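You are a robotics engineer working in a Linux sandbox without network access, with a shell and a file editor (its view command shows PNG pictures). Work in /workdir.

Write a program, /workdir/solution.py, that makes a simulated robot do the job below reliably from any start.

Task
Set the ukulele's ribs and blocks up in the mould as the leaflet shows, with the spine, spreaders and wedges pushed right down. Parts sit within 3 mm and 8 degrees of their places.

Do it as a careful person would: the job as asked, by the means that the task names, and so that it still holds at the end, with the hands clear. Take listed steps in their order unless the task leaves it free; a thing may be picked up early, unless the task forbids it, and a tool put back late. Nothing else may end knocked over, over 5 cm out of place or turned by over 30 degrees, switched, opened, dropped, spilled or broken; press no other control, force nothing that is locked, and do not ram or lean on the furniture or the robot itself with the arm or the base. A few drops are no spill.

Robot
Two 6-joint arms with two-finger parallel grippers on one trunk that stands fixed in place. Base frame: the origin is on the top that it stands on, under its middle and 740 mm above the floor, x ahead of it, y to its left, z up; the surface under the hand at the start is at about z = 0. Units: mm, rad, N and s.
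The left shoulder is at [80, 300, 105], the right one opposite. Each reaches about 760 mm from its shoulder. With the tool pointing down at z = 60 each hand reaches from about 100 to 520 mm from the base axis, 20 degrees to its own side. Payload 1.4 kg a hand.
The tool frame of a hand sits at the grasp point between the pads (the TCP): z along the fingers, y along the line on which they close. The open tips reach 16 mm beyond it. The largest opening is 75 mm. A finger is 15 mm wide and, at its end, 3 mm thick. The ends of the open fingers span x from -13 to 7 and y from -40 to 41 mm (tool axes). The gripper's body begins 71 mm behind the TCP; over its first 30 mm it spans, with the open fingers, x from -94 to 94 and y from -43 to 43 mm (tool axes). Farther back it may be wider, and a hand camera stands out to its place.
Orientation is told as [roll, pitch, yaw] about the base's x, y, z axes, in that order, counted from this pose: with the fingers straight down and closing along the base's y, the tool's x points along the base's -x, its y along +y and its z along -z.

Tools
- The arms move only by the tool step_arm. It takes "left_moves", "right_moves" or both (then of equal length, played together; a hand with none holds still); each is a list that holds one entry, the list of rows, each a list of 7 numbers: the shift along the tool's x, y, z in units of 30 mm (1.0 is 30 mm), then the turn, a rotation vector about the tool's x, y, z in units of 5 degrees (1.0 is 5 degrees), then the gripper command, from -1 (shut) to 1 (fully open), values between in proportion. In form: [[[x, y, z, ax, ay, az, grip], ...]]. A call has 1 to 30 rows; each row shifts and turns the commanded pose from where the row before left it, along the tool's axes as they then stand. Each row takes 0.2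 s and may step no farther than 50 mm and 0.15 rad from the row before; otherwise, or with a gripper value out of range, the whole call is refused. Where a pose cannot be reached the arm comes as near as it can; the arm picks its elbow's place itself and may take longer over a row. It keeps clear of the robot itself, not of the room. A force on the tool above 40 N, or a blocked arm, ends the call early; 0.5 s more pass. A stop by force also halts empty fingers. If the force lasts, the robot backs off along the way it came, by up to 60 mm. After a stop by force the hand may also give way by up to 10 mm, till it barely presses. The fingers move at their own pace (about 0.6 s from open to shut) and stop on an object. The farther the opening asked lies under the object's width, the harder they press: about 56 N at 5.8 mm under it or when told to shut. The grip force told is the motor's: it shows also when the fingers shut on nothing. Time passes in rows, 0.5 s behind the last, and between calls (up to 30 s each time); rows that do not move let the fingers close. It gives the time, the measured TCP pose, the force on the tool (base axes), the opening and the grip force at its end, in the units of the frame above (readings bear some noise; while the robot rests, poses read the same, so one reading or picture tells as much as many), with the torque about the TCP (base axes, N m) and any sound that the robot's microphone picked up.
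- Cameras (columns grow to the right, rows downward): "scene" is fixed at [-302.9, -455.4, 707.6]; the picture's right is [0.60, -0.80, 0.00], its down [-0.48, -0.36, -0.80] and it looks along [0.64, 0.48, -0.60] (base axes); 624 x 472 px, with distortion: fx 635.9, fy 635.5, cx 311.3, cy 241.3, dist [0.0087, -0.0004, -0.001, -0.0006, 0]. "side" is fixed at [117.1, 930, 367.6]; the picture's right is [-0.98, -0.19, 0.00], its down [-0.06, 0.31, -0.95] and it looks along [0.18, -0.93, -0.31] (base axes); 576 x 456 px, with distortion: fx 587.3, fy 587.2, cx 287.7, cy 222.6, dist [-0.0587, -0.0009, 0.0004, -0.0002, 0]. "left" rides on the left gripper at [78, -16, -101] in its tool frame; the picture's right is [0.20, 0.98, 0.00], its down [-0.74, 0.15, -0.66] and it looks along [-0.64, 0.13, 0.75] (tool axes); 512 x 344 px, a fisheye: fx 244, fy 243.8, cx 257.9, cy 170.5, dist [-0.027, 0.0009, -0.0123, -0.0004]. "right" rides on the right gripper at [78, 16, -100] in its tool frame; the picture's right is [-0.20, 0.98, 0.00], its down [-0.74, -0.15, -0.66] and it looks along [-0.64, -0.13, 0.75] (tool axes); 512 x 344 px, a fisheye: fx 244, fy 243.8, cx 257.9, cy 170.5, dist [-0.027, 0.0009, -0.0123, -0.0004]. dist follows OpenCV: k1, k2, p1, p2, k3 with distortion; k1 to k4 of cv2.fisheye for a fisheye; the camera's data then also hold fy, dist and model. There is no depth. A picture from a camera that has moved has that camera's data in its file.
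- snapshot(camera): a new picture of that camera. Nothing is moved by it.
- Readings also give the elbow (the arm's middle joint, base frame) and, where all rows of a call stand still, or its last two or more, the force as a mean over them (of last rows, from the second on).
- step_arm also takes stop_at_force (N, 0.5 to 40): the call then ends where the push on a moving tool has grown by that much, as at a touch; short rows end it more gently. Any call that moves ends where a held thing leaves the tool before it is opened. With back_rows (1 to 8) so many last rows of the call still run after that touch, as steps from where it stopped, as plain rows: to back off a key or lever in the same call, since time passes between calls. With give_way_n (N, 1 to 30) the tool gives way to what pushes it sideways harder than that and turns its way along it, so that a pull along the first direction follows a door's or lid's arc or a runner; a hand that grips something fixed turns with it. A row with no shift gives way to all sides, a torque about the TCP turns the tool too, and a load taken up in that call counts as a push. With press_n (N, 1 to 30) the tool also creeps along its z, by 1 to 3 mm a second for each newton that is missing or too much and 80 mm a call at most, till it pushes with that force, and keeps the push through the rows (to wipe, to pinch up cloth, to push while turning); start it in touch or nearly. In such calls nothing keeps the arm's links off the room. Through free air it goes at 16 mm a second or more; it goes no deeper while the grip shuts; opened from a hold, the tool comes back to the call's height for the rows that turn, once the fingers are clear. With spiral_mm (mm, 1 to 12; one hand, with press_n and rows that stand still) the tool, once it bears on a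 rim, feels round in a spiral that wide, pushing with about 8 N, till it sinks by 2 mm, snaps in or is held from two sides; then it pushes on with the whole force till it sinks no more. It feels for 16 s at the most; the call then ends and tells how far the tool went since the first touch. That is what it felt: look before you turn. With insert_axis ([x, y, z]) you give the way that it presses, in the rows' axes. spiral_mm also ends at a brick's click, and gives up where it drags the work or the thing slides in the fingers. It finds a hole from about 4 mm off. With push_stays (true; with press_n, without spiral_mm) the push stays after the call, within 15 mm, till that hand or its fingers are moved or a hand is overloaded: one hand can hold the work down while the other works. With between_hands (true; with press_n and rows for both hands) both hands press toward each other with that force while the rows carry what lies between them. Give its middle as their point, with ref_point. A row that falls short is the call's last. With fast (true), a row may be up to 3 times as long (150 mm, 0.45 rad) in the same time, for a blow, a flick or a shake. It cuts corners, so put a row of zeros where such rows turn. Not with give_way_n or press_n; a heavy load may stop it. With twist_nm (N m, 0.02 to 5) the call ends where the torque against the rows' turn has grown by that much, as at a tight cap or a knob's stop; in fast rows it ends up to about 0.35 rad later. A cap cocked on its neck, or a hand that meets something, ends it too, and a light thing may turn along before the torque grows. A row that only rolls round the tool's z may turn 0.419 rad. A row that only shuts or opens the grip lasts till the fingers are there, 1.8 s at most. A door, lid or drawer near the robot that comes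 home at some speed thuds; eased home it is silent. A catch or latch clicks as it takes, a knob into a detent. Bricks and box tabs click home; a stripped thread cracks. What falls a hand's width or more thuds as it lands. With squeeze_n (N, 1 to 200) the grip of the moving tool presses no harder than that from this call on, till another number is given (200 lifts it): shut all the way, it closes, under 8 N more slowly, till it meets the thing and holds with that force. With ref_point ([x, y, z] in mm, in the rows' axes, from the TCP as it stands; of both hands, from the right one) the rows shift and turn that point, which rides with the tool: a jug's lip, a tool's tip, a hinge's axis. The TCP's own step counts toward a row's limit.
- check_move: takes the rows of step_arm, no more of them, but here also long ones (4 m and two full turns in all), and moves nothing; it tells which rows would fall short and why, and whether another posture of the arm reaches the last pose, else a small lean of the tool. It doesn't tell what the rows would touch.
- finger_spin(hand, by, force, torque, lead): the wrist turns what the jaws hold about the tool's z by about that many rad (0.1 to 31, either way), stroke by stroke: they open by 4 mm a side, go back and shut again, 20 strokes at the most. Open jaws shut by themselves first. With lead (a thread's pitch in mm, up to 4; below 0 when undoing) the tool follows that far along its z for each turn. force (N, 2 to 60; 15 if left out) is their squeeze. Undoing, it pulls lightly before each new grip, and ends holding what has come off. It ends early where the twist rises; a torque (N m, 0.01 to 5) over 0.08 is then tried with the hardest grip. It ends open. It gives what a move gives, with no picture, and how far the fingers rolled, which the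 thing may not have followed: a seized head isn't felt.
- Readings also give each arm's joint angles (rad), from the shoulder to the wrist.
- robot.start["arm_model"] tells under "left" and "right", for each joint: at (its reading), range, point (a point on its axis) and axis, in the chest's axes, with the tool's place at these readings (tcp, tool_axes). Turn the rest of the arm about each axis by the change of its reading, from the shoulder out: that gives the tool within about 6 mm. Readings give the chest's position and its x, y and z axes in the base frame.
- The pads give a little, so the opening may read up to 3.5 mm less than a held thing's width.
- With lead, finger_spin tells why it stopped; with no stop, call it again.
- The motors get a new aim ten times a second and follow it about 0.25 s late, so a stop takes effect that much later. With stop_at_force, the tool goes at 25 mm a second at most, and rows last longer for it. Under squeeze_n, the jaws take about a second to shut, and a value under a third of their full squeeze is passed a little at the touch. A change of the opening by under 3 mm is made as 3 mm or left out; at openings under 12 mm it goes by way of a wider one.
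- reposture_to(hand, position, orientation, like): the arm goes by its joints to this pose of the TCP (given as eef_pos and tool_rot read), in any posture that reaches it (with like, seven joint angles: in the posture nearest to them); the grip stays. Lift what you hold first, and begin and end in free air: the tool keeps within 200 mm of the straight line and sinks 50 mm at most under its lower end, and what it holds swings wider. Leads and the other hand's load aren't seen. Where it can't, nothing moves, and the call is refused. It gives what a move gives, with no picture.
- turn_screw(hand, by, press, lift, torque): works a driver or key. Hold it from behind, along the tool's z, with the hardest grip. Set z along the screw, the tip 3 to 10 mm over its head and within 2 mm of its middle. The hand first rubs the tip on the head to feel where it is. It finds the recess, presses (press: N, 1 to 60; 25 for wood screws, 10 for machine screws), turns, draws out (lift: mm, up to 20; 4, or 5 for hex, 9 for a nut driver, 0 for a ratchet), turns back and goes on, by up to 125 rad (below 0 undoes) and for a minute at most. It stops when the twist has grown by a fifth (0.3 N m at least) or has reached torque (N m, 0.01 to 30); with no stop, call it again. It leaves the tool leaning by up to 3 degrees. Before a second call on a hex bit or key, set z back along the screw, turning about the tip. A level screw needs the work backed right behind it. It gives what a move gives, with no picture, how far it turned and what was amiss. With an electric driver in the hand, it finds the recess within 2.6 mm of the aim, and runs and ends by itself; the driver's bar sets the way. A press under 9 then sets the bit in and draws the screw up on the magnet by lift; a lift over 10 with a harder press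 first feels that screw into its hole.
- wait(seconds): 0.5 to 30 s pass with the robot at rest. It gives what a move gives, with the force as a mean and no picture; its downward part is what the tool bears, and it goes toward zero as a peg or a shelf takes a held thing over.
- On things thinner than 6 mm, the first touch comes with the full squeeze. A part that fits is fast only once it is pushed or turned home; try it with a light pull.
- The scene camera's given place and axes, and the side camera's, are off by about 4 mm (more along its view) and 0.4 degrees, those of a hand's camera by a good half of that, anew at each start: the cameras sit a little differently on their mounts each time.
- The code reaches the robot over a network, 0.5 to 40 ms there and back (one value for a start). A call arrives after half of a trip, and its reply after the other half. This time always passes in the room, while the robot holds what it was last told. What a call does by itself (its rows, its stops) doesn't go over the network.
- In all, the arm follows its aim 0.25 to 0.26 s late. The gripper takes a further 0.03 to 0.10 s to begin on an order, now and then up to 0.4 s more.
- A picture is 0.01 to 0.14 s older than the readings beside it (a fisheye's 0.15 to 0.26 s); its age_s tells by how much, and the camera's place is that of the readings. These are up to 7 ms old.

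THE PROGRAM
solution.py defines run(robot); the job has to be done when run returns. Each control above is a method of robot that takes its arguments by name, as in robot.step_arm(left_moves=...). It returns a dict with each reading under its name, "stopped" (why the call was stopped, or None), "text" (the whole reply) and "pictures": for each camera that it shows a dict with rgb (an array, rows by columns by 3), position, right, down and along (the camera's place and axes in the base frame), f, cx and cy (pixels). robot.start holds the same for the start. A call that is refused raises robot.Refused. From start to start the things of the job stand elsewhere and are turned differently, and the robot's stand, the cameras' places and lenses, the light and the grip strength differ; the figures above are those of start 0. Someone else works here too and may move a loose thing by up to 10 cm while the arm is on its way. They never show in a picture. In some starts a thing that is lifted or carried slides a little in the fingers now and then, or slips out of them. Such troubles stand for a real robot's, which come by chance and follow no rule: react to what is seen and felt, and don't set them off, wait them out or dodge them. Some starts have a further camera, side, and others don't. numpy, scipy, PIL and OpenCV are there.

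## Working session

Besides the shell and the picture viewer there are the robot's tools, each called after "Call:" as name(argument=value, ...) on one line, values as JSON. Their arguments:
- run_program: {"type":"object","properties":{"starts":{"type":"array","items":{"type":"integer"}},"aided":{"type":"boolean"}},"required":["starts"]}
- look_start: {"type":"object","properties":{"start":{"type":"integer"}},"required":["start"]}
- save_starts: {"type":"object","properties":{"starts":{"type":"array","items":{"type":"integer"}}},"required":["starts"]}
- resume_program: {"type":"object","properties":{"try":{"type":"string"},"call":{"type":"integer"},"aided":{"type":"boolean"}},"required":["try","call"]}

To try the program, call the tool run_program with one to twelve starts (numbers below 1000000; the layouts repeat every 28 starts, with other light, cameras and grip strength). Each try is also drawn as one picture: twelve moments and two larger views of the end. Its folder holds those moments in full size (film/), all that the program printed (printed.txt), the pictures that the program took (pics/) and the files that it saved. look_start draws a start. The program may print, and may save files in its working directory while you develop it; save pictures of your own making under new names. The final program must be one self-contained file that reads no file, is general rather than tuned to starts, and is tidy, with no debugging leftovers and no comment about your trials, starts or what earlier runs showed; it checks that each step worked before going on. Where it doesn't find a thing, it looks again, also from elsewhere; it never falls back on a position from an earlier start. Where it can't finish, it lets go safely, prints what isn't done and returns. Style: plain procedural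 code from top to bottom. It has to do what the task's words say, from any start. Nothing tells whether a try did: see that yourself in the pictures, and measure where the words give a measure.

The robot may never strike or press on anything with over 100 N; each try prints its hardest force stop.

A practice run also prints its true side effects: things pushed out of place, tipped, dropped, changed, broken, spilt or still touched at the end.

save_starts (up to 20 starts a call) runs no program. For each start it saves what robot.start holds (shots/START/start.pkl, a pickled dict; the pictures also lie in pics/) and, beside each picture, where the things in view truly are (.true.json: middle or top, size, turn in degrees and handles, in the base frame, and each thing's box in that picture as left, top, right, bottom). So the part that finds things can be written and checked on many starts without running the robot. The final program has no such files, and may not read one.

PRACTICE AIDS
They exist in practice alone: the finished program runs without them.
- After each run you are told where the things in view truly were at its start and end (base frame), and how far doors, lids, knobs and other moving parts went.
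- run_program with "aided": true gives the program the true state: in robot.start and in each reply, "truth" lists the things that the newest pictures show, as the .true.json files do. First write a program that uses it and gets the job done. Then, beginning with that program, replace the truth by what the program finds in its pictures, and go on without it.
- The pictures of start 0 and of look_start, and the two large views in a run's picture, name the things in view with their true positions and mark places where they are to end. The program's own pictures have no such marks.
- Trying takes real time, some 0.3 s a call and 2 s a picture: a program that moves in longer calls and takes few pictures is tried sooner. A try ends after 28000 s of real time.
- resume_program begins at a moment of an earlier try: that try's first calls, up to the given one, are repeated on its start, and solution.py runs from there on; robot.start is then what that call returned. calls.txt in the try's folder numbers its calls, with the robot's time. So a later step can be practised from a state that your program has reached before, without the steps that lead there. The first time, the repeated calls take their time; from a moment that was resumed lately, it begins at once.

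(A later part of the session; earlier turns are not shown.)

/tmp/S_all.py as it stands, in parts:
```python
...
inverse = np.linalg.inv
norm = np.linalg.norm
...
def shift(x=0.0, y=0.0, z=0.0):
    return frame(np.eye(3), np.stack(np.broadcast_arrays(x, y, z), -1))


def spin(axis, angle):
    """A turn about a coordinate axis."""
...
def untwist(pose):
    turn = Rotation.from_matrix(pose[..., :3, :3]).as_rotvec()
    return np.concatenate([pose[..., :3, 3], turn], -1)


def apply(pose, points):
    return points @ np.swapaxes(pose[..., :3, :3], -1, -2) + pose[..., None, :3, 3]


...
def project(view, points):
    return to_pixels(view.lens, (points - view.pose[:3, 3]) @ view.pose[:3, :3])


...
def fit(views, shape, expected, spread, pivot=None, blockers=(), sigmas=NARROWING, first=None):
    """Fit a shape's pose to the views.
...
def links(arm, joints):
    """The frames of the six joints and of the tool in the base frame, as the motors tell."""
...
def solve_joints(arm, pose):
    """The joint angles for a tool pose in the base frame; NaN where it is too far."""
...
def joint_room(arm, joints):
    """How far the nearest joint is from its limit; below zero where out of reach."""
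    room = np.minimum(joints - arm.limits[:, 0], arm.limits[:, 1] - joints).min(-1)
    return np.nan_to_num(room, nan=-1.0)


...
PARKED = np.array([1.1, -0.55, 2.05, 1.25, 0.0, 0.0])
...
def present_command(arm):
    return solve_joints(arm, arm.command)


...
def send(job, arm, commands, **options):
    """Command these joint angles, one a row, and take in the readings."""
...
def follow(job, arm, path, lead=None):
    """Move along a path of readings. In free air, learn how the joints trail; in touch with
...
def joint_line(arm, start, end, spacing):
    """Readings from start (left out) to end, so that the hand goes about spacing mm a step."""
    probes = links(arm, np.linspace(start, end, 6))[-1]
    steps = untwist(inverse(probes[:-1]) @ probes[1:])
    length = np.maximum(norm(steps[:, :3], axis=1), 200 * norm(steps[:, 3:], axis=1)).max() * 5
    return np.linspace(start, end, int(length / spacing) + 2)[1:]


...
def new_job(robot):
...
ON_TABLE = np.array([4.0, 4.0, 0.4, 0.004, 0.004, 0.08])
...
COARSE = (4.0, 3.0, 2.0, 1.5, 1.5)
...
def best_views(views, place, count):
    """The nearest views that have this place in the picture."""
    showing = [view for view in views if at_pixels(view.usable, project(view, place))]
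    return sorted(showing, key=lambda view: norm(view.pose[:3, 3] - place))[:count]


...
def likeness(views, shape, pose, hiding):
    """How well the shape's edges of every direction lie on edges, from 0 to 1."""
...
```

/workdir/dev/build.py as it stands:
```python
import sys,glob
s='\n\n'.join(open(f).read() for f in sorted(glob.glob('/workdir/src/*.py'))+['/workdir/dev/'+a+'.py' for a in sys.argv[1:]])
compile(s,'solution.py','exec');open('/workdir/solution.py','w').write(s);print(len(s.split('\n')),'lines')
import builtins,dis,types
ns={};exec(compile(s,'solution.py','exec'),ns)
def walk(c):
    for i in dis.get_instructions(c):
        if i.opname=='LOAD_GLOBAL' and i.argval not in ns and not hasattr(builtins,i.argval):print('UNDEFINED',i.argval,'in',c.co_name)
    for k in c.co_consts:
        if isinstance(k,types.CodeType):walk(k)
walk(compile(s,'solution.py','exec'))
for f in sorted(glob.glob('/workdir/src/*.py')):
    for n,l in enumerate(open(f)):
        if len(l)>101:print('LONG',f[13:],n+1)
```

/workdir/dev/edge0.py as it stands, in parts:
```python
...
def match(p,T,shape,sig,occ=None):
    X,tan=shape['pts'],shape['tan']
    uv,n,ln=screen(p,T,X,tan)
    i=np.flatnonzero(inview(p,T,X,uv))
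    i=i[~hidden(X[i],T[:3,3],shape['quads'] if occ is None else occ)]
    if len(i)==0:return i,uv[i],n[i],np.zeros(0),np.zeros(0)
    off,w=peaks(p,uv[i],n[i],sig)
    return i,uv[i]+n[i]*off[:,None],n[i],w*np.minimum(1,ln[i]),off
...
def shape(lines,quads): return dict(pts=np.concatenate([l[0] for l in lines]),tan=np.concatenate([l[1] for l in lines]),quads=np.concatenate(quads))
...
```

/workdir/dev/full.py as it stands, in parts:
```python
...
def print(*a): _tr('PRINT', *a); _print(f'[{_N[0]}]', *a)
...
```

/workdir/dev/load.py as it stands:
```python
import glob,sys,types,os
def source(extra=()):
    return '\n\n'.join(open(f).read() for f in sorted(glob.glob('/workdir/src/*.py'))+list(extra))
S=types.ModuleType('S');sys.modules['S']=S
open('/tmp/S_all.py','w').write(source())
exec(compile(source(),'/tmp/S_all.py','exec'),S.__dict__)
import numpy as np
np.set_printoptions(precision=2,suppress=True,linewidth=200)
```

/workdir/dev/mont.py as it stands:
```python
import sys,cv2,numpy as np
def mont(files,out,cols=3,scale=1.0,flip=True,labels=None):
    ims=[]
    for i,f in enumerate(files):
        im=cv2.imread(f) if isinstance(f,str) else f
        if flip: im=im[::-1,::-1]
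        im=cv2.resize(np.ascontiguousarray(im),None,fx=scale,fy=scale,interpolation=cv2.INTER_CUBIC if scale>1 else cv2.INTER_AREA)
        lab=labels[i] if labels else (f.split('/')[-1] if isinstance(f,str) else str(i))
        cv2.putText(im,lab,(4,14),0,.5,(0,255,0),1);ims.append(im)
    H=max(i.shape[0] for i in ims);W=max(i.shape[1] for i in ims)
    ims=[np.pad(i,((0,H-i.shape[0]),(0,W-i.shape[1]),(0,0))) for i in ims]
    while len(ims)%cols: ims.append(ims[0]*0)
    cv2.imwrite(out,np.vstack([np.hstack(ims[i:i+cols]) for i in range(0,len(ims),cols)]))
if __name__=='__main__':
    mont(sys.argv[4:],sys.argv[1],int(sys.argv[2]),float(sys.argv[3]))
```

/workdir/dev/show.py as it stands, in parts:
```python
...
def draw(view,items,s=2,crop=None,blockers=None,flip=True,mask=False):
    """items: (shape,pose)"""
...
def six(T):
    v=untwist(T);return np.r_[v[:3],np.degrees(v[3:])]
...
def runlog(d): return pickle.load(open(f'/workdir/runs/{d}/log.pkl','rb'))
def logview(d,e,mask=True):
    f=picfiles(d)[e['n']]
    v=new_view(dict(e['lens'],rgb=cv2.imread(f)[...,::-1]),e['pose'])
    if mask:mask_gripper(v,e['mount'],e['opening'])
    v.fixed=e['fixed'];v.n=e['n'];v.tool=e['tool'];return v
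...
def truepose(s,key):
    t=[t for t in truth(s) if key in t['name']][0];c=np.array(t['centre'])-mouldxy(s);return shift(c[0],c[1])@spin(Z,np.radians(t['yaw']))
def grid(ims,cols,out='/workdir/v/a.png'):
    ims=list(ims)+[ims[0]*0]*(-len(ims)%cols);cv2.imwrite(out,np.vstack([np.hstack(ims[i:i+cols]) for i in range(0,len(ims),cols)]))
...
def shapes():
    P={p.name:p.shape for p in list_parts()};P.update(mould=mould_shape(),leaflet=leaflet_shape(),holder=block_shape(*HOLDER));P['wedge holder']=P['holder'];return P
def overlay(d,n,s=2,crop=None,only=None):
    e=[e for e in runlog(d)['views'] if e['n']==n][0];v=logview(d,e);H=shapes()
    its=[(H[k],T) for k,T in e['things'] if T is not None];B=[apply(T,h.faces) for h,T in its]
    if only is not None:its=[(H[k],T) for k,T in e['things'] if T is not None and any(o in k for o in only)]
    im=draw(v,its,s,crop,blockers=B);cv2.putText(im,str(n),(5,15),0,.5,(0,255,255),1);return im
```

Call:
run_program(starts=[3])

```text
start 3: the program ran to its end; ended at 4 s after 4 calls; force stops 0; side effects: none; picture: runs/030_start3/film.png
truly, at the start (base frame, mm): bent mahogany rib middle [351.0, -421.0, 28.0], turned -89.0 degrees; bent mahogany rib middle [360.0, -50.0, 28.0], turned 90.0 degrees; wide neck block middle [283.0, -384.0, 36.0], turned -115.0 degrees; narrow tail block middle [104.0, -100.0, 36.0], turned 137.0 degrees; notched spine middle [307.0, -558.0, 20.0], turned 7.0 degrees; long spreader middle [556.0, 35.0, 24.0], turned -173.0 degrees; short spreader middle [162.0, -469.0, 24.0], turned -20.0 degrees; medium spreader middle [200.0, 69.0, 24.0], turned -33.0 degrees; walnut wedge middle [425.0, -382.0, 48.0], turned 0.0 degrees; walnut wedge middle [425.0, -78.0, 48.0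], turned 0.0 degrees; brass saddle middle [328.0, 250.0, 7.0], turned -90.0 degrees; black tailpiece middle [380.0, 190.0, 6.0], turned 0.0 degrees; silver bridge bar middle [437.0, 190.0, 6.0], turned 0.0 degrees; brass saddle middle [328.0, 202.0, 7.0], turned -90.0 degrees; brass thumb nut middle [278.0, 255.0, 5.0], turned -90.0 degrees; brass thumb nut middle [278.0, 206.0, 5.0], turned -90.0 degrees
truly, at the end (base frame, mm): bent mahogany rib middle [351.0, -421.0, 28.0], turned -89.0 degrees; bent mahogany rib middle [360.0, -50.0, 28.0], turned 90.0 degrees; wide neck block middle [283.0, -384.0, 36.0], turned -115.0 degrees; narrow tail block middle [104.0, -100.0, 36.0], turned 137.0 degrees; notched spine middle [307.0, -558.0, 20.0], turned 7.0 degrees; long spreader middle [556.0, 35.0, 24.0], turned -173.0 degrees; short spreader middle [162.0, -469.0, 24.0], turned -20.0 degrees; medium spreader middle [200.0, 69.0, 24.0], turned -33.0 degrees; walnut wedge middle [425.0, -382.0, 48.0], turned 0.0 degrees; walnut wedge middle [425.0, -78.0, 48.0], turned 0.0 degrees; brass saddle middle [328.0, 250.0, 7.0], turned -90.0 degrees; black tailpiece middle [380.0, 190.0, 6.0], turned 0.0 degrees; brass saddle middle [328.0, 202.0, 7.0], turned -90.0 degrees; silver bridge bar middle [437.0, 190.0, 6.0], turned 0.0 degrees; brass thumb nut middle [278.0, 255.0, 5.0], turned -90.0 degrees; brass thumb nut middle [278.0, 206.0, 5.0], turned -90.0 degrees
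[ 60.  299.9   0. ] [[-3.01942    -1.53589     0.03491    -1.53589    -1.53589367 -2.05949   ]
 [ 2.58309     2.05949     3.05433     1.53589     1.53588633  2.05949   ]]
['stopped', 'text', 'left hand would fall short', 'pictures']
left hand would fall short: row 2, 3, 4 (row 2: the arm would meet the robot's body; short by 6.0 mm and 0.0 rad; another posture of the arm reaches the last pose)
[ 0.07 -0.06  1.79  1.42 -0.   -1.17]
[ 0.15 -0.68  2.29  1.47  0.   -1.08]
[ 0.15 -0.7   2.37  1.4   0.   -1.08]
[ 0.15 -0.71  2.5   1.28  0.   -1.08]
[ 0.11 -0.52  2.42  1.17 -0.   -1.12]
['stopped', 'text', 'left hand would fall short', 'pictures']
left hand would fall short: row 2, 3 (row 2: the arm would meet the robot's body; short by 22.0 mm and 0.0 rad; no clear posture reaches the last pose from here)
[-0.67 -0.43  2.24  1.14 -0.16 -1.12]
[-1.23 -0.65  2.5   1.22 -0.23 -1.69]
[-1.23 -0.65  2.58  1.14 -0.23 -1.69]
```

```bash
cd /workdir; cat > dev/ex12.py <<'EOF'
import re, pickle
def run(robot):
    job = new_job(robot)
    for a in job.arms:
        follow(job, a, joint_line(a, a.joints, a.joints - [0, 0.25, 0, 0, 0, 0], 20.0))
        follow(job, a, joint_line(a, a.joints, np.append(a.joints[0], PARKED[1:]), 24.0))
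        follow(job, a, joint_line(a, a.joints, PARKED * [a.side, 1, 1, 1, 1, 1], 24.0))
    def rows(arm, poses):
        out = []; c = arm.command
        for p in poses:
            s = untwist(inverse(c) @ p); out.append([*(s[:3] / 30).tolist(), *(np.degrees(s[3:]) / 5).tolist(), 0.0]); c = p
        return out
    rng = np.random.default_rng(0); D = []
    for arm in job.arms:
        for swing0 in (0.0, -1.3, -2.2):
            q = np.array([swing0 * arm.side, -0.3, 1.7, 1.3, 0, 0])
            if swing0 < -2: q = np.array([-1.5 * arm.side, -0.3, 1.7, 1.3, 0, 0])
            follow(job, arm, joint_line(arm, arm.joints, q, 24.0))
            for k in range(130 if swing0 > -2 else 90):
                sw = (swing0 if swing0 > -2 else -1.9) * arm.side + rng.uniform(-.55, .55); z = rng.uniform(20, 130) if rng.random() < .7 else rng.uniform(130, 280)
                R = spin(Z, sw) @ spin(Y, np.pi + rng.uniform(-.7, .5)) @ spin(X, rng.uniform(-.5, .5)) @ spin(Z, rng.uniform(-2, 2))
                r0 = 330 if swing0 == 0 else 270
                P = np.array([shift(*(arm.foot[:2] + r * np.array([np.cos(sw), np.sin(sw)])), z) @ R for r in np.linspace(r0, 50, 26) + rng.uniform(-5, 5)])
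                Q = solve_joints(arm, P); ok = joint_room(arm, Q) > 0.02
                if not ok.any(): continue
                i = ok.argmax(); j = i + (np.append(ok[i:], False)).argmin(); P, Q = P[i:j], Q[i:j]
                if len(P) < 5: continue
                pre = links(arm, np.linspace(arm.joints, Q[0], 5)[1:4])[-1]
                try: t = robot.check_move(**{arm.name + '_moves': [rows(arm, np.vstack([pre, P]))]})['text']
                except robot.Refused as e: t = 'REFUSED ' + str(e)
                D.append((arm.name, arm.foot, Q, t))
        follow(job, arm, joint_line(arm, arm.joints, PARKED * [arm.side, 1, 1, 1, 1, 1], 24.0))
    pickle.dump(D, open('reach.pkl', 'wb')); print(len(D))
    arm = job.arms[0]
    def show(tag): print(tag, [l for l in job.reply['text'].split('\n') if not re.match(r'(left_|right_|chest|t:)', l)], list(k for k in job.reply if not re.match(r'(left_|right_|chest)', k)), (present_command(arm) - arm.joints).round(3))
    for tag, q in (('pre', [1.1, -0.5, 2.1, 1.3, 0, -1.06]), ('short', [1.1, -0.85, 2.45, 1.55, 0, -1.06]), ('back', [1.1, -0.5, 2.0, 1.3, 0, -1.06])):
        send(job, arm, joint_line(arm, present_command(arm), np.array(q), 10.0)); show(tag)
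EOF
python3 dev/build.py ex12
```

```text
1890 lines
```

Call:
run_program(starts=[1])

```text
start 1: the program ran to its end; ended at 69 s after 560 calls; force stops 0; side effects: none; picture: runs/031_start1/film.png
truly, at the start (base frame, mm): bent mahogany rib middle [366.0, -214.0, 28.0], turned -90.0 degrees; bent mahogany rib middle [360.0, 150.0, 28.0], turned 90.0 degrees; wide neck block middle [208.0, -238.0, 36.0], turned 95.0 degrees; narrow tail block middle [199.0, 69.0, 36.0], turned 174.0 degrees; notched spine middle [433.0, -390.0, 20.0], turned -70.0 degrees; long spreader middle [392.0, 243.0, 24.0], turned -24.0 degrees; short spreader middle [256.0, -395.0, 24.0], turned -95.0 degrees; medium spreader middle [163.0, 131.0, 24.0], turned 15.0 degrees; walnut wedge middle [425.0, -182.0, 48.0], turned 0.0 degrees; walnut wedge middle [425.0, 122.0, 48.0], turned 0.0 degrees; brass saddle middle [328.0, 306.0, 7.0], turned -90.0 degrees; brass saddle middle [328.0, 354.0, 7.0], turned -90.0 degrees; black tailpiece middle [380.0, 390.0, 6.0], turned 0.0 degrees; silver bridge bar middle [437.0, 390.0, 6.0], turned 0.0 degrees; brass thumb nut middle [278.0, 308.0, 5.0], turned -90.0 degrees; brass saddle middle [328.0, 402.0, 7.0], turned -90.0 degrees
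truly, at the end (base frame, mm): bent mahogany rib middle [366.0, -214.0, 28.0], turned -90.0 degrees; bent mahogany rib middle [360.0, 150.0, 28.0], turned 90.0 degrees; wide neck block middle [208.0, -238.0, 36.0], turned 95.0 degrees; narrow tail block middle [199.0, 69.0, 36.0], turned 174.0 degrees; notched spine middle [433.0, -390.0, 20.0], turned -70.0 degrees; long spreader middle [392.0, 243.0, 24.0], turned -24.0 degrees; short spreader middle [256.0, -395.0, 24.0], turned -95.0 degrees; medium spreader middle [163.0, 131.0, 24.0], turned 15.0 degrees; walnut wedge middle [425.0, -182.0, 48.0], turned 0.0 degrees; walnut wedge middle [425.0, 122.0, 48.0], turned 0.0 degrees; large volume potentiometer middle [119.0, -585.0, 18.0], turned -90.0 degrees; large volume potentiometer middle [189.0, -585.0, 18.0], turned -90.0 degrees; white spacer collar middle [227.0, 450.0, 4.0], turned -90.0 degrees; brass thumb nut middle [278.0, 455.0, 5.0], turned -90.0 degrees; white spacer collar middle [227.0, 398.0, 4.0], turned -90.0 degrees; brass thumb nut middle [278.0, 406.0, 5.0], turned -90.0 degrees
543
pre ["left joints allow a turn about the tool's z of: [3.491, -0.873]"] ['stopped', 'text', 't', "left joints allow a turn about the tool's z of", 'pictures'] [-0.007  0.009  0.016  0.022 -0.01  -0.02 ]
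short ["left hand out of reach, approached as far as the arm can: row 9 (row 9: the arm would meet the robot's body; short by 9.0 mm and 0.017 rad)", "left joints allow a turn about the tool's z of: [3.142, -0.175]"] ['stopped', 'text', 't', 'left hand out of reach, approached as far as the arm can', "left joints allow a turn about the tool's z of", 'pictures'] [-0.005 -0.17   0.179  0.135 -0.012 -0.003]
back ["left joints allow a turn about the tool's z of: [3.491, -0.873]"] ['stopped', 'text', 't', "left joints allow a turn about the tool's z of", 'pictures'] [-0.003 -0.114  0.203 -0.011 -0.006 -0.009]
```

```bash
cd /workdir/dev; cat > t41.py <<'EOF'
from show import *
import re,collections
np.set_printoptions(precision=2,suppress=True,linewidth=200)
D=pickle.load(open('/workdir/runs/031_start1/reach.pkl','rb'))
print(collections.Counter(re.sub(r'[\d.,]+( [\d,]+)*','#',t)[:150] for *_,t in D).most_common(12))
S=[]
for name,foot,Q,t in D:
    m=re.search(r'short: row (\d+)',t)
    if 'REFUSED' in t: continue
    k=int(m[1])-4 if m else len(Q)
    if k<1: continue
    why=re.search(r'\(row \d+: ([^;]*)',t)[1] if m else ''
    S.append((name,foot,Q,k,why))
print(len(S),collections.Counter(s[4] for s in S))
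pickle.dump(S,open('reach_s.pkl','wb'))
A=SimpleNamespace(foot=np.zeros(3))
for name,foot,Q,k,why in S[:25]+S[120:135]+S[200:215]:
    if k<len(Q): T=links(A,Q[k])[-1];print(name,Q[k],round(np.hypot(*T[:2,3])),round(T[2,3]),why[:30])
EOF
python3 t41.py
```

```text
[("left hand would fall short: row # (row #: the arm would meet the robot's body; short by # mm and # rad; no clear posture reaches the last pose from he", 213), ("right hand would fall short: row # (row #: the arm would meet the robot's body; short by # mm and # rad; no clear posture reaches the last pose from h", 206), ('every row is in reach', 95), ("right hand would fall short: row # (row #: the arm would meet the robot's body; short by # mm and # rad; another posture of the arm reaches the last p", 15), ("left hand would fall short: row # (row #: the arm would meet the robot's body; short by # mm and # rad; another posture of the arm reaches the last po", 14)]
369 Counter({"the arm would meet the robot's body": 274, '': 95})
left [ 0.28 -1.15  2.95  0.7   0.39  1.76] 185 25 the arm would meet the robot's
left [-0.95 -0.6   2.4   1.44 -0.08  1.45] 111 91 the arm would meet the robot's
left [-0.48 -0.48  2.39  1.3  -0.43  0.14] 117 96 the arm would meet the robot's
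left [-0.24 -0.09  2.34  1.32 -0.14  0.17] 91 63 the arm would meet the robot's
left [ 0.7  -0.47  2.4   1.11  0.62  0.15] 158 94 the arm would meet the robot's
left [ 0.29 -0.98  2.43  1.1   0.38  0.67] 146 122 the arm would meet the robot's
left [ 1.12 -0.41  2.39  1.46  0.33 -0.79] 109 103 the arm would meet the robot's
left [-0.23 -0.1   2.31  1.39 -0.05 -0.75] 92 67 the arm would meet the robot's
left [ 0.45 -0.41  2.52  0.69  0.1   0.24] 199 34 the arm would meet the robot's
left [-0.08 -0.42  2.4   1.42  0.17  1.69] 105 65 the arm would meet the robot's
left [-0.92 -0.92  2.5   1.34 -0.48  0.7 ] 124 113 the arm would meet the robot's
left [ 0.84 -1.24  2.61  1.09  0.17 -1.31] 152 111 the arm would meet the robot's
left [ 0.48 -0.14  2.35  1.41 -0.21 -1.21] 87 58 the arm would meet the robot's
left [-1.29 -0.91  2.55  1.26 -0.45  0.78] 129 99 the arm would meet the robot's
left [-0.76 -0.41  2.47  1.35 -0.32  1.03] 118 78 the arm would meet the robot's
left [-0.75 -0.14  2.37  1.49 -0.22 -0.38] 52 86 the arm would meet the robot's
left [-0.72 -0.33  2.58  1.2  -0.32 -0.8 ] 65 27 the arm would meet the robot's
left [ 1.17 -0.89  2.58  1.2   0.47  0.02] 108 75 the arm would meet the robot's
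left [ 0.74 -0.96  2.52  1.19  0.46 -0.49] 131 107 the arm would meet the robot's
left [ 0.78 -0.71  2.4   1.17  0.64  0.21] 149 121 the arm would meet the robot's
left [-1.72 -0.8   2.39  1.45 -0.55 -1.55] 112 106 the arm would meet the robot's
left [-0.41 -1.14  2.61  1.07  0.28 -0.29] 128 87 the arm would meet the robot's
left [-0.2  -0.75  2.71  0.99  0.3  -0.33] 114 30 the arm would meet the robot's
left [-0.98 -0.68  2.32  1.2   0.16  0.26] 134 112 the arm would meet the robot's
left [-1.11 -0.38  2.35  1.4   0.21  1.25] 103 74 the arm would meet the robot's
left [-1.66  0.08  2.3   1.14 -0.36  0.57] 159 41 the arm would meet the robot's
left [-0.99 -0.2   2.4   1.    0.25  0.34] 149 32 the arm would meet the robot's
left [-0.29 -0.82  2.37  1.43  0.27 -0.81] 108 122 the arm would meet the robot's
left [-2.04 -0.75  2.7   0.98 -0.68  0.98] 169 82 the arm would meet the robot's
left [-1.1  -0.83  2.33  1.37  0.21  0.45] 92 117 the arm would meet the robot's
left [-1.68 -0.83  2.72  0.84 -0.62 -1.46] 178 46 the arm would meet the robot's
left [-1.91 -0.91  2.53  1.31 -0.48 -0.96] 96 77 the arm would meet the robot's
left [-1.05 -0.36  2.34  1.42 -0.24 -1.42] 107 75 the arm would meet the robot's
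right [-0.35 -0.16  2.3   1.43 -0.21  0.21] 91 88 the arm would meet the robot's
right [ 0.7  -0.76  2.46  1.24  0.07 -0.91] 120 87 the arm would meet the robot's
right [-0.56 -0.88  2.46  1.34 -0.46 -1.66] 125 95 the arm would meet the robot's
right [-0.03 -0.31  2.47  1.36 -0.24 -2.01] 104 36 the arm would meet the robot's
right [ 0.31 -0.81  2.68  1.06  0.21 -1.17] 135 46 the arm would meet the robot's
right [-1.2  -0.39  2.51  1.24 -0.53  0.47] 126 78 the arm would meet the robot's
right [-0.36 -0.24  2.47  1.11 -0.21  0.08] 106 36 the arm would meet the robot's
right [-0.29 -0.33  2.36  1.37 -0.22 -1.32] 105 65 the arm would meet the robot's
right [-0.   -0.47  2.38  1.37  0.02  1.14] 105 79 the arm would meet the robot's
right [ 0.13 -0.26  2.43  1.04 -0.06  0.06] 130 35 the arm would meet the robot's
right [-0.79 -1.09  2.52  1.16 -0.23  0.85] 135 113 the arm would meet the robot's
right [-0.78 -0.92  2.77  1.04 -0.67  0.35] 135 57 the arm would meet the robot's
right [ 1.28 -0.42  2.51  1.17  0.55 -0.27] 131 74 the arm would meet the robot's
```

```bash
cd /workdir/dev; cat > t42.py <<'EOF'
from show import *
from scipy.optimize import minimize
np.set_printoptions(precision=2,suppress=True,linewidth=200)
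S=pickle.load(open('reach_s.pkl','rb'))
A=SimpleNamespace(foot=np.zeros(3))
Q=[];y=[];F=[];sd=[]
for name,foot,q,k,why in S:
    for i in range(max(0,k-6),min(k+1,len(q))): Q.append(q[i]);y.append(i==k);F.append(foot);sd.append(1 if name=='left' else -1)
Q=np.array(Q);y=np.array(y);F=np.array(F);sd=np.array(sd);L=links(A,Q);T=L[-1]
def seg(p,a,b):
    d=b-a;t=np.clip(((p-a)*d).sum(-1)/(d*d).sum(-1),0,1);return norm(p-a-t[...,None]*d,axis=-1)
sh,el=L[1][:,:3,3],L[2][:,:3,3]
def pt(x,yy,z): return T[:,:3,3]+x*T[:,:3,0]+(yy*sd)[:,None]*T[:,:3,1]+z*T[:,:3,2]
def room(p,each=False):
    a=seg(pt(p[0],0,p[1]),sh,el)-p[2]
    b=seg(pt(p[3],0,p[4]),np.zeros(3),np.array([0,0,p[5]]))-p[6]
    c=seg(pt(p[7],0,p[8]),sh,el)-p[9]
    d=seg(pt(p[10],0,p[11])+F,np.zeros(3),np.array([0,0,400.]))-p[12]
    r=np.array([a,b,c,d]);return r if each else r.min(0)
def loss(p): r=room(p);return np.logaddexp(0,np.where(y,r,-r)/3).sum()
best=None
for s in range(6):
    rng=np.random.default_rng(s);p=np.array([-44,-110,90,0,-20,100,80,0,-30,70,0,-80,90.])+rng.normal(0,10,13)*(s>0)
    r=minimize(loss,p,method='Powell',options=dict(maxiter=30));print(round(r.fun),r.x.round())
    if best is None or r.fun<best.fun:best=r
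r=room(best.x);print('fail rooms',np.percentile(r[y],[0,5,50,90,95,99,100]),'ok rooms',np.percentile(r[~y],[0,1,5,20]),np.bincount(room(best.x,True)[:,y].argmin(0)))
for i in np.flatnonzero(y&(r>8)):print(Q[i],T[i,:3,3].round()+F[i].round(),r[i].round())
EOF
time python3 t42.py
```

```text
1195 [ -22.  -69.  111. -369.  -37. -169.  132.  -32.   33.   97.  -42. -143.   83.]
1206 [ -23.  -66.  112.  -13.  -11.  104.   75.  -17.  -22.   74.  -41. -144.   82.]
709 [  95. -115.   45.   13. -765.  -72.  115.  -34.  -60.  113.  -34. -147.   84.]
709 [  95. -116.   45.   -6.  -25.   98.   60.  -34.  -60.  113.  -31. -153.   83.]
1206 [ -23.  -66.  112.    7.  -36.  100.   74.    1.  -46.   72.  -43. -144.   81.]
705 [  95. -116.   46.   -6.  -19.  359.   79.  -35.  -60.  113.  -33. -149.   83.]
fail rooms [-24.67 -19.45  -1.23  15.26  23.67  32.98  46.52] ok rooms [-17.9   -9.03   0.6   13.57] [ 71   1 200   2]
[ 0.28 -1.15  2.95  0.7   0.39  1.76] [243. 328.  25.] 12.0
[ 0.29 -0.98  2.43  1.1   0.38  0.67] [206. 306. 122.] 29.0
[ 0.45 -0.41  2.52  0.69  0.1   0.24] [241. 382.  34.] 15.0
[-0.09 -0.47  2.36  1.16 -0.43  0.14] [195. 363.  97.] 15.0
[-0.25 -0.1   2.4   1.09 -0.42  0.22] [195. 344.  44.] 20.0
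[ 0.08 -0.7   2.39  0.96  0.1   0.19] [235. 305. 106.] 9.0
[-0.23 -0.49  2.46  0.98 -0.4   0.28] [219. 342.  71.] 24.0
[-0.43 -0.5   2.33  1.31 -0.12  0.22] [166. 283.  94.] 10.0
[-0.65 -0.1   2.38  1.25 -0.1   0.36] [151. 272.  49.] 10.0
[-0.56 -0.61  2.57  0.66 -0.18  0.31] [253. 230.  62.] 22.0
[-1.07 -0.71  2.33  1.39 -0.52  0.08] [174. 271. 134.] 9.0
[-1.36 -0.23  2.59  0.99 -0.52  0.77] [188. 225.  38.] 18.0
[-0.02 -0.43  2.3   1.42 -0.15 -1.03] [164. 284.  92.] 8.0
[ 0.7  -0.76  2.54  1.07  0.42  0.85] [185. 356.  67.] 11.0
[ 0.41 -0.01  2.37  1.24  0.27  0.46] [156. 313.  41.] 16.0
[-0.87  0.07  2.29  1.24  0.18  0.88] [141. 210.  30.] 39.0
[-1.55 -0.1   2.3   1.24  0.01  1.13] [100. 161.  47.] 38.0
[-0.82 -0.86  2.74  0.77  0.1  -0.38] [137. 171.  29.] 12.0
[-1.32 -0.15  2.25  1.25  0.19  0.75] [ 93. 163.  63.] 47.0
[-0.98 -0.68  2.32  1.2   0.16  0.26] [122. 182. 112.] 10.0
[-1.66  0.08  2.3   1.14 -0.36  0.57] [129. 156.  41.] 18.0
[-0.99 -0.2   2.4   1.    0.25  0.34] [118. 163.  32.] 13.0
[-2.04 -0.75  2.7   0.98 -0.68  0.98] [132. 147.  82.] 8.0
[-1.68 -0.83  2.72  0.84 -0.62 -1.46] [101. 127.  46.] 21.0
[-1.67 -0.21  2.52  0.72 -0.65  0.11] [148. 125.  36.] 15.0
[-1.6  -0.62  2.71  0.87 -0.63  1.08] [186. 175.  65.] 19.0
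[-1.63 -0.71  2.36  1.3  -0.55  0.13] [147. 201. 128.] 14.0
[-0.91 -0.34  2.49  0.72  0.53  0.23] [117. 106.  44.] 10.0
[-1.26 -0.09  2.27  1.38 -0.31 -1.39] [107. 185.  55.] 26.0
[-0.74 -0.2   2.4   1.17  0.26  1.  ] [145. 212.  36.] 24.0
[-0.95 -0.14  2.38  1.22  0.06 -1.62] [ 96. 155.  36.] 24.0
[-0.62 -0.43  2.67  1.01  0.8  -0.72] [ 50. 136.  76.] 12.0
[-0.7  -0.4   2.46  0.86 -0.3  -0.33] [ 216. -385.   45.] 11.0
[ 1.17 -0.36  2.6   0.99  0.37 -0.51] [ 172. -242.   29.] 10.0
[ 1.28 -0.42  2.51  1.17  0.55 -0.27] [ 178. -242.   74.] 9.0
[ 0.46 -0.5   2.67  0.95  0.61 -0.33] [ 189. -356.   45.] 8.0
[-0.08 -0.16  2.27  1.49 -0.25 -1.24] [ 158. -307.   77.] 9.0
[-1.48 -0.46  2.84  0.77 -0.67  0.81] [ 195. -370.   21.] 10.0
[ 1.46 -0.71  2.51  0.84  0.49 -0.3 ] [ 168. -144.  100.] 28.0
[ 0.63 -0.03  2.28  1.32 -0.14  1.04] [ 122. -178.   59.] 30.0
[ 1.37 -0.34  2.34  1.28 -0.09 -0.37] [  83. -197.   73.] 15.0
[ 0.45 -0.42  2.51  0.71 -0.54 -0.41] [ 201. -153.   49.] 21.0
[ 1.36 -0.09  2.25  1.48 -0.22 -1.04] [  82. -206.   78.] 12.0
[ 1.26 -0.04  2.41  1.15  0.12 -0.96] [ 148. -208.   27.] 26.0
[ 1.32 -0.55  2.54  0.98 -0.12 -1.1 ] [ 116. -157.   41.] 24.0
[ 1.08 -0.5   2.43  1.03  0.15 -0.37] [ 164. -192.   67.] 27.0
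[ 0.54 -0.65  2.42  0.97 -0.65 -0.54] [ 159. -144.  110.] 15.0
[ 1.65 -0.68  2.36  1.02  0.12 -0.17] [  74. -133.  108.] 15.0
[ 1.15 -0.07  2.37  1.17  0.15  0.98] [ 100. -183.   28.] 31.0
[ 1.28 -0.6   2.7   0.53  0.46 -0.28] [ 194. -152.   40.] 18.0
[ 0.54 -0.37  2.68  0.79 -0.55  0.7 ] [ 106. -142.   28.] 31.0
[ 1.42 -0.73  2.61  0.6  -0.02 -0.35] [104. -92.  71.] 24.0
[ 0.93 -0.66  2.68  0.87 -0.17 -1.89] [ 176. -166.   26.] 19.0
real	0m7.908s
user	0m7.915s
sys	0m0.093s
```

```bash
cd /workdir/dev; cat > t42.py <<'EOF'
from show import *
from scipy.optimize import minimize,least_squares
np.set_printoptions(precision=2,suppress=True,linewidth=200)
S=pickle.load(open('reach_s.pkl','rb'))
A=SimpleNamespace(foot=np.zeros(3))
Q=[];y=[];F=[];sd=[]
for name,foot,q,k,why in S:
    for i in range(max(0,k-6),min(k+1,len(q))): Q.append(q[i]);y.append(i==k);F.append(foot);sd.append(1 if name=='left' else -1)
Q=np.array(Q);y=np.array(y);F=np.array(F);sd=np.array(sd);L=links(A,Q);T=L[-1]
def seg(p,a,b):
    d=b-a;t=np.clip(((p-a)*d).sum(-1)/(d*d).sum(-1),0,1);return norm(p-a-t[...,None]*d,axis=-1)
def ap(M,v,s=1): return M[:,:3,3]+v[0]*M[:,:3,0]+(v[1]*np.ones(len(M))*s)[:,None]*M[:,:3,1]+v[2]*M[:,:3,2]
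H0=np.array([[85,-16,-105,25],[-70,0,-90,35],[-44,0,-130,40],[-10,0,-30,25],[0,0,5,20],[-30,35,-80,25],[-30,-35,-80,25]],float)
R0=np.array([0,40, 100,45, 0,0,45, 30,35, 100,60, 35,0],float)
def room(p,each=False):
    H=p[:H0.size].reshape(-1,4);R=p[H0.size:];out=[]
    for h in H:
        c=ap(T,h,sd)
        out.append([seg(c,ap(L[1],[R[0],0,0]),ap(L[1],[R[0],0,264]))-R[1]-h[3],
          seg(c,np.zeros(3),np.array([0,0,R[2]]))-R[3]-h[3],
          seg(c,ap(L[1],[R[4],-R[7],R[5]]),ap(L[1],[R[4],R[7],R[5]]))-R[6]-h[3],
          seg(c+F,np.zeros(3),np.array([0,0,R[9]]))-R[10]-h[3],
          seg(c+F,np.array([R[12],0,0]),np.array([R[12],0,600.]))-R[11]-h[3]])
    r=np.array(out);return r if each else r.min((0,1))
p0=np.r_[H0.ravel(),R0]
def res(p,s): r=room(p);return np.r_[np.sqrt(2*np.logaddexp(0,np.where(y,r,-r)/s)),(p-p0)/25]
p=p0.copy()
for s in (10,5,3): p=least_squares(res,p,args=(s,),max_nfev=60).x
print(p[:H0.size].reshape(-1,4).round(),p[H0.size:].round(),(res(p,3)**2).sum()/2)
r=room(p);e=room(p,True);print('fail rooms',np.percentile(r[y],[0,5,50,90,95,99,100]),'ok rooms',np.percentile(r[~y],[0,1,5,20]));print(np.bincount(e.reshape(-1,len(y))[:,y].argmin(0),minlength=e.shape[0]*5).reshape(-1,5))
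for i in np.flatnonzero(y&(r>12)):print(Q[i],T[i,:3,3].round()+F[i].round(),r[i].round())
for q in ([.52,-.51,2.46,.77,-.17,-.37],[1.29,-.42,2.42,.9,-.14,-.39],[-1.24,-.66,2.52,1.21,-.23,-1.69],[.16,-.69,2.37,1.4,.01,-1.07],[-1.8,-.6,2.41,1.33,.16,1.56],[-1.14,-.53,2.43,1.19,-.09,-.97],[1.1,-.55,2.05,1.25,0,0]):
    L=links(A,np.array([q]));T=L[-1];sd=np.array([1 if q[0]<.3 or q[0]==1.1 else -1]);F=np.array([[60,300*sd[0],0]]);print(room(p))
EOF
time python3 t42.py
```

```text
[[  96.  -19. -106.    8.]
 [ -63.   -3.  -90.   27.]
 [ -49.    6. -110.   52.]
 [  -6.  -31.  -49.   33.]
 [ -18.   29.  -21.   28.]
 [ -12.   46.  -54.   22.]
 [ -35.  -39.  -71.   29.]] [-24.  55.  86.  67. -12.  12.  57.  -0.  35.  88.  41.  10. -16.] 385.4415077516445
fail rooms [-21.02 -14.85  -3.06   5.22  13.27  27.37  40.29] ok rooms [-10.67  -3.3    2.4   13.22]
[[41 18 19  0  0]
 [ 0  0  0  0  0]
 [ 0  4  2  1  0]
 [ 0 33 36  0  0]
 [ 0 41  7  0  0]
 [ 0 40 20  0  0]
 [ 1  8  2  1  0]]
[-0.87  0.07  2.29  1.24  0.18  0.88] [141. 210.  30.] 27.0
[-1.55 -0.1   2.3   1.24  0.01  1.13] [100. 161.  47.] 32.0
[-1.32 -0.15  2.25  1.25  0.19  0.75] [ 93. 163.  63.] 40.0
[-1.66  0.08  2.3   1.14 -0.36  0.57] [129. 156.  41.] 15.0
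[-1.68 -0.83  2.72  0.84 -0.62 -1.46] [101. 127.  46.] 23.0
[-1.6  -0.62  2.71  0.87 -0.63  1.08] [186. 175.  65.] 15.0
[-1.26 -0.09  2.27  1.38 -0.31 -1.39] [107. 185.  55.] 20.0
[-0.74 -0.2   2.4   1.17  0.26  1.  ] [145. 212.  36.] 13.0
[-0.95 -0.14  2.38  1.22  0.06 -1.62] [ 96. 155.  36.] 28.0
[ 0.63 -0.03  2.28  1.32 -0.14  1.04] [ 122. -178.   59.] 24.0
[ 1.26 -0.04  2.41  1.15  0.12 -0.96] [ 148. -208.   27.] 14.0
[ 1.32 -0.55  2.54  0.98 -0.12 -1.1 ] [ 116. -157.   41.] 19.0
[ 1.15 -0.07  2.37  1.17  0.15  0.98] [ 100. -183.   28.] 25.0
[ 0.54 -0.37  2.68  0.79 -0.55  0.7 ] [ 106. -142.   28.] 21.0
[ 0.93 -0.66  2.68  0.87 -0.17 -1.89] [ 176. -166.   26.] 17.0
[7.75]
[1.41]
[-3.01]
[-8.91]
[2.2]
[10.1]
[49.51]
real	0m56.981s
user	1m13.269s
sys	0m0.173s
```

```bash
cd /workdir/dev; python3 - <<'EOF'
from show import *
np.set_printoptions(precision=1,suppress=True,linewidth=200)
d='029_start57'
for m in runlog(d)['moves']:
    if 417<m['n']<427: print(m['n'],m['tool'][:3,3],m['F'],m['op'])
print([e['n'] for e in runlog(d)['views'] if 417<e['n']<445])
grid([overlay(d,n,3,crop=(150,50,370,250),only=['wedge']) for n in (421,428,440)],3)
EOF
grep -A12 "426. FIND" ../runs/029_start57/trace.txt | cut -c1-250; grep "53. FOUND" ../runs/029_start57/trace.txt | cut -c380-700
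```

```text
418 [  66.6 -160.6  135.8] [5.7, 0.8, 2.6] 34.2
420 [  66.5 -158.6  119.1] [6.3, -0.7, 1.5] 34.2
422 [  66.1 -159.2  111.8] [-0.1, 0.3, 2.0] 34.2
423 [  67.  -160.1   88.8] [-0.6, 0.6, 2.6] 34.2
424 [  65.6 -160.4   87.8] [-1.4, 0.7, 3.6] 11.0
425 [  65.4 -160.    88.5] [-0.2, -0.2, 0.5] 34.1
426 [  66.1 -160.8  118.7] [0.1, -0.3, -3.3] 34.1
[419, 421, 428, 430, 432, 434, 436, 438, 442, 444]
[426] FIND_AGAIN neck wedge
[434] FOUND [('neck wedge', (66, -152, -179, 0.0)), ('tail wedge', (64, 152, -179, 0.0)), ('wedge holder', (65, -152, 90, 0.52)), ('wedge holder', (65, 152, 92, 0.51))]
[434] PLAN neck wedge right cost 3.4 tilt 32 tcp [ 7.8 -0.  85.6] open 34 w 14.0 src [  66. -152. -179.] tgt [ 91.   0.  10. 180.]
[444]    watch -24.1 -152.1  38.9  -0.4  -0.5  -0.9 q0.71/414 op13.1 [ 0  0 -3] ih 
[444] TAKEN neck wedge off plan   0.5   0.6  -0.3   0.3  -0.2   0.4 op 13.1
[446]    watch  -2.4   2.6  80.9   0.1  -0.2   0.2 q0.72/357 op13.1 [-4 -4 -3] ih 
[446]   gate rise 71.4 aside [-4.  0.]
[448]    watch  -2.9   1.5  72.4   0.2  -0.3   0.1 q0.72/382 op13.1 [4 6 3] ih 
[450]    watch  -5.3  -0.7  62.4  -0.3   0.4   0.0 q0.71/441 op13.1 [6 5 2] ih 
[450]   -> passed
[450]   gate rise 39.6 aside [0. 2.]
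[452]    watch  -2.2  -0.2  41.1   5.2   0.3   0.1 q0.69/536 op13.1 [6 6 3] ih 
[454]    watch   0.3   5.5  44.8   6.5  -0.2   0.0 q0.68/522 op13.1 [ 1  2 -1] ih 
4, 152, -179, 0.0)), ('wedge holder', (65, -152, 90, 0.52)), ('wedge holder', (65, 152, 92, 0.51))]Traceback (most recent call last):
  File "<stdin>", line 7, in <module>
  File "/workdir/dev/show.py", line 54, in overlay
    e=[e for e in runlog(d)['views'] if e['n']==n][0];v=logview(d,e);H=shapes()
      ~~~~~~~~~~~~~~~~~~~~~~~~~~~~~~~~~~~~~~~~~~~~^^^
IndexError: list index out of range
```

View /workdir/v/a.png

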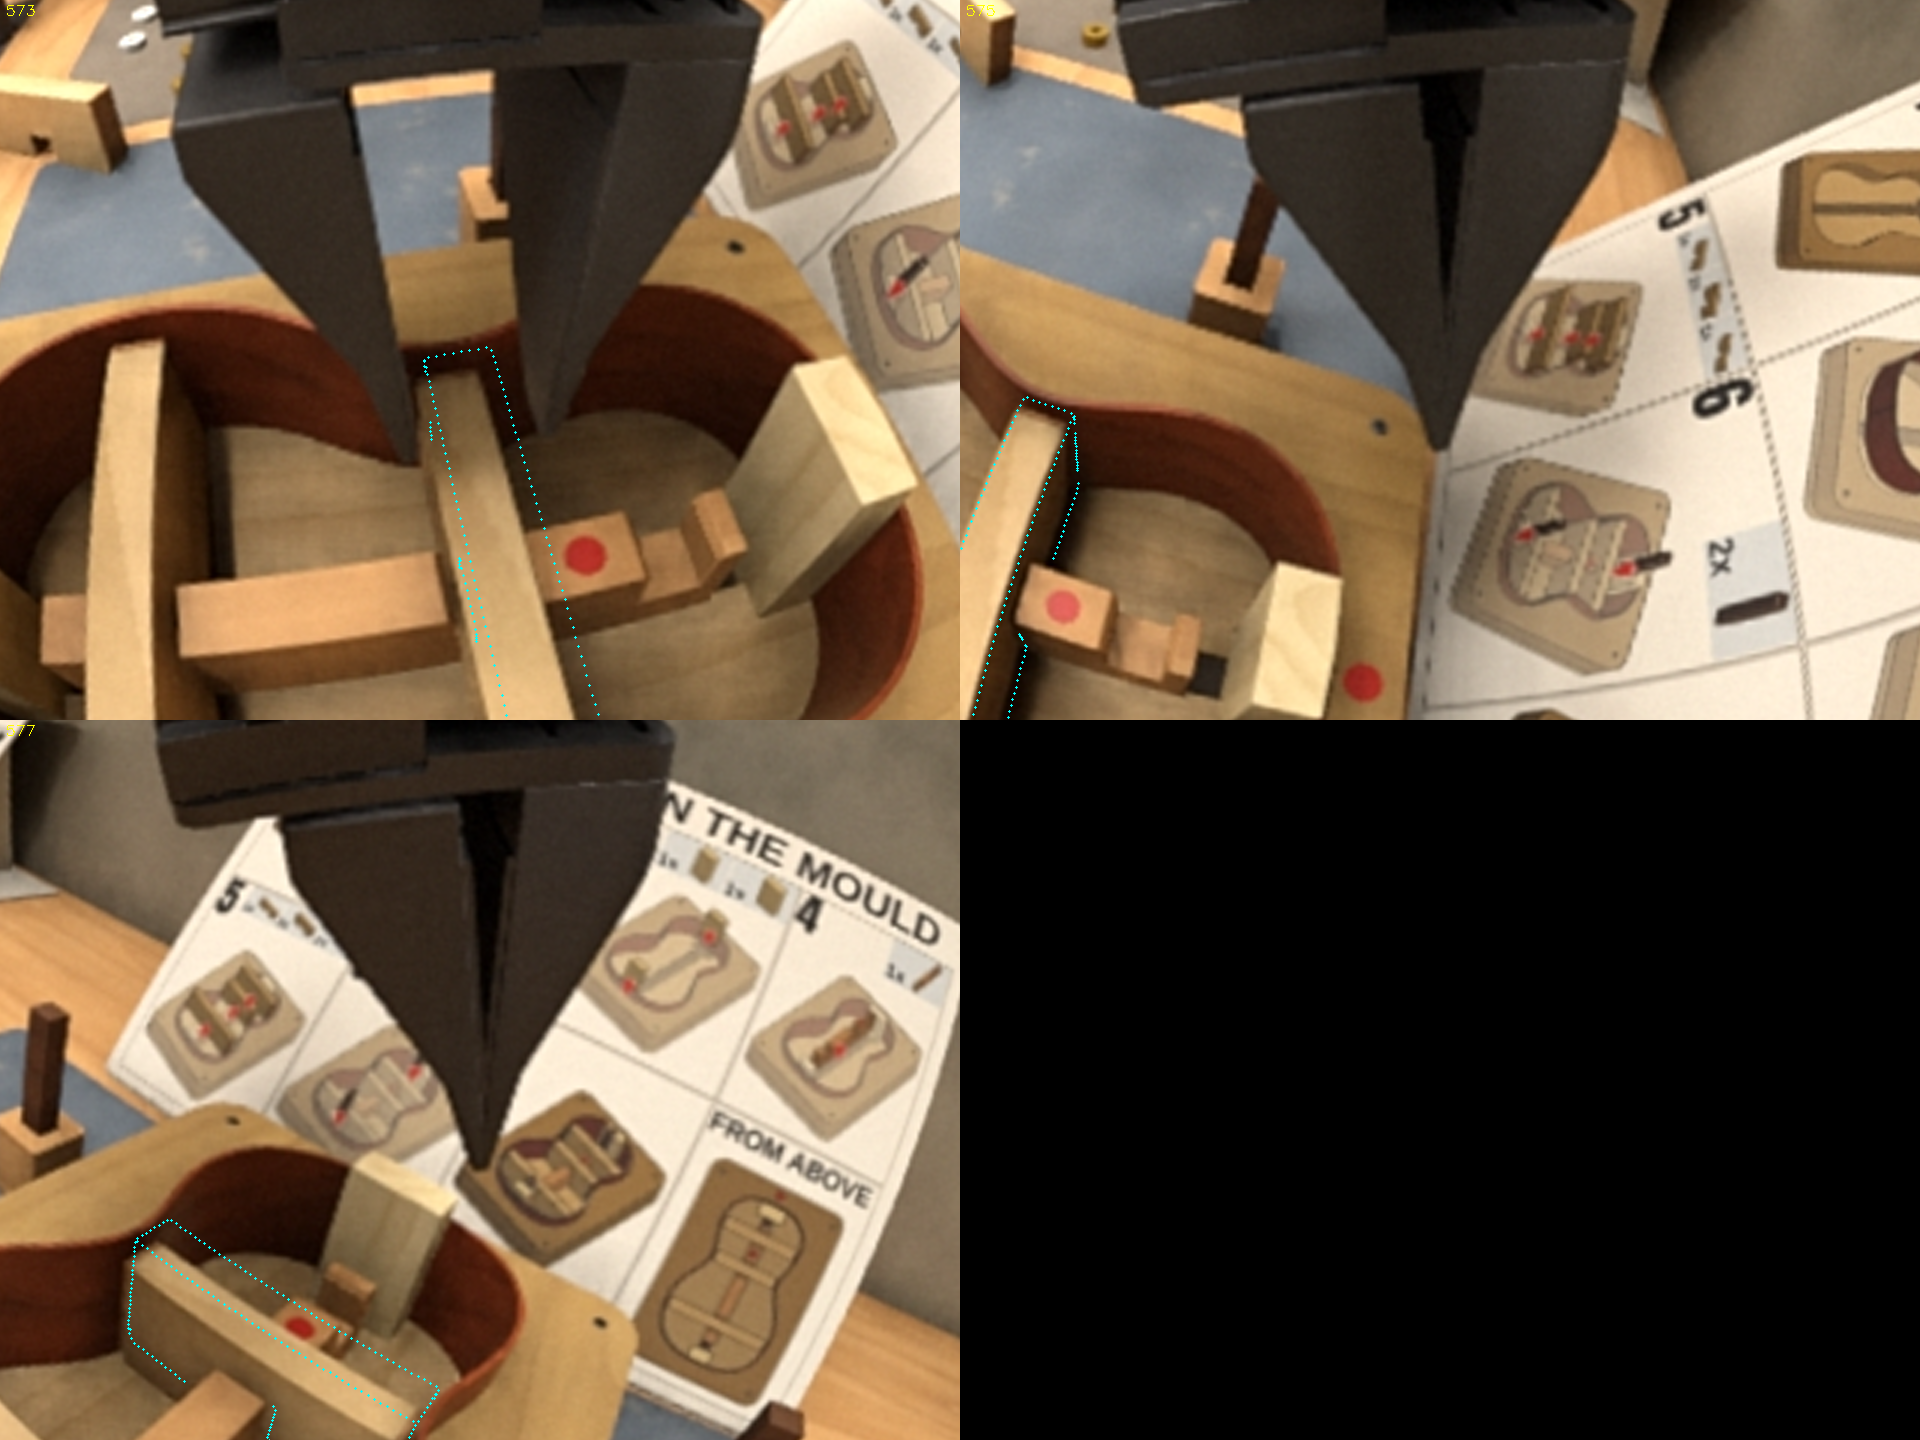

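```bash
cd /workdir/dev; cat > t43.py <<'EOF'
from show import *
np.set_printoptions(precision=2,suppress=True,linewidth=200)
d='029_start60';L=runlog(d);H=shapes()
E=[e for e in L['views'] if e['n']<=55];V=[logview(d,e) for e in E]
th=[(k,T) for k,T in [e for e in L['views'] if e['n']>55][0]['things'] if T is not None]
ims=[]
for key,shape in (('long','long spreader'),('medium','medium spreader')):
    T=truepose(60,key);print(key,six(T))
    B=[apply(P,H[k].faces) for k,P in th if 'medium' not in k]
    sv=best_views(V,T[:3,3]+[0,0,30],5);print([v.n for v in sv],[v.fixed for v in sv])
    for nm in ('long spreader','medium spreader','short spreader'):
        for dx in (0,-18,18):
            f=fit(sv,H[nm],T@shift(dx),ON_TABLE,blockers=B,sigmas=COARSE);print('  ',nm,dx,round(f.quality,2),round(f.count),round(likeness(sv,H[nm],f.pose,B),2))
    for v in sv[:4]:
        u=project(v,T[:3,3]+[0,0,25]);im=draw(v,[(H[shape],T)],1,blockers=B,flip=False);ims.append(im)
grid(ims,4)
EOF
python3 t43.py
```

```text
long [ 197.  290.    0.   -0.   -0. -157.]
[29, 24, 31, 41, 52] [np.False_, np.True_, np.True_, np.True_, np.True_]
   long spreader 0 0.55 509 0.55
   long spreader -18 0.43 489 0.2
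   long spreader 18 0.44 530 0.27
   medium spreader 0 0.42 440 0.18
   medium spreader -18 0.43 399 0.28
   medium spreader 18 0.52 462 0.47
   short spreader 0 0.4 387 0.17
   short spreader -18 0.4 363 0.25
   short spreader 18 0.5 430 0.46
medium [-215.  144.    0.    0.    0.  -12.]
[26, 31, 24, 33, 52] [np.True_, np.True_, np.True_, np.False_, np.True_]
   long spreader 0 0.45 904 0.23
   long spreader -18 0.46 904 0.29
   long spreader 18 0.48 884 0.35
   medium spreader 0 0.59 754 0.46
   medium spreader -18 0.48 753 0.2
   medium spreader 18 0.45 756 0.17
   short spreader 0 0.52 680 0.19
   short spreader -18 0.47 676 0.27
   short spreader 18 0.47 688 0.18
```

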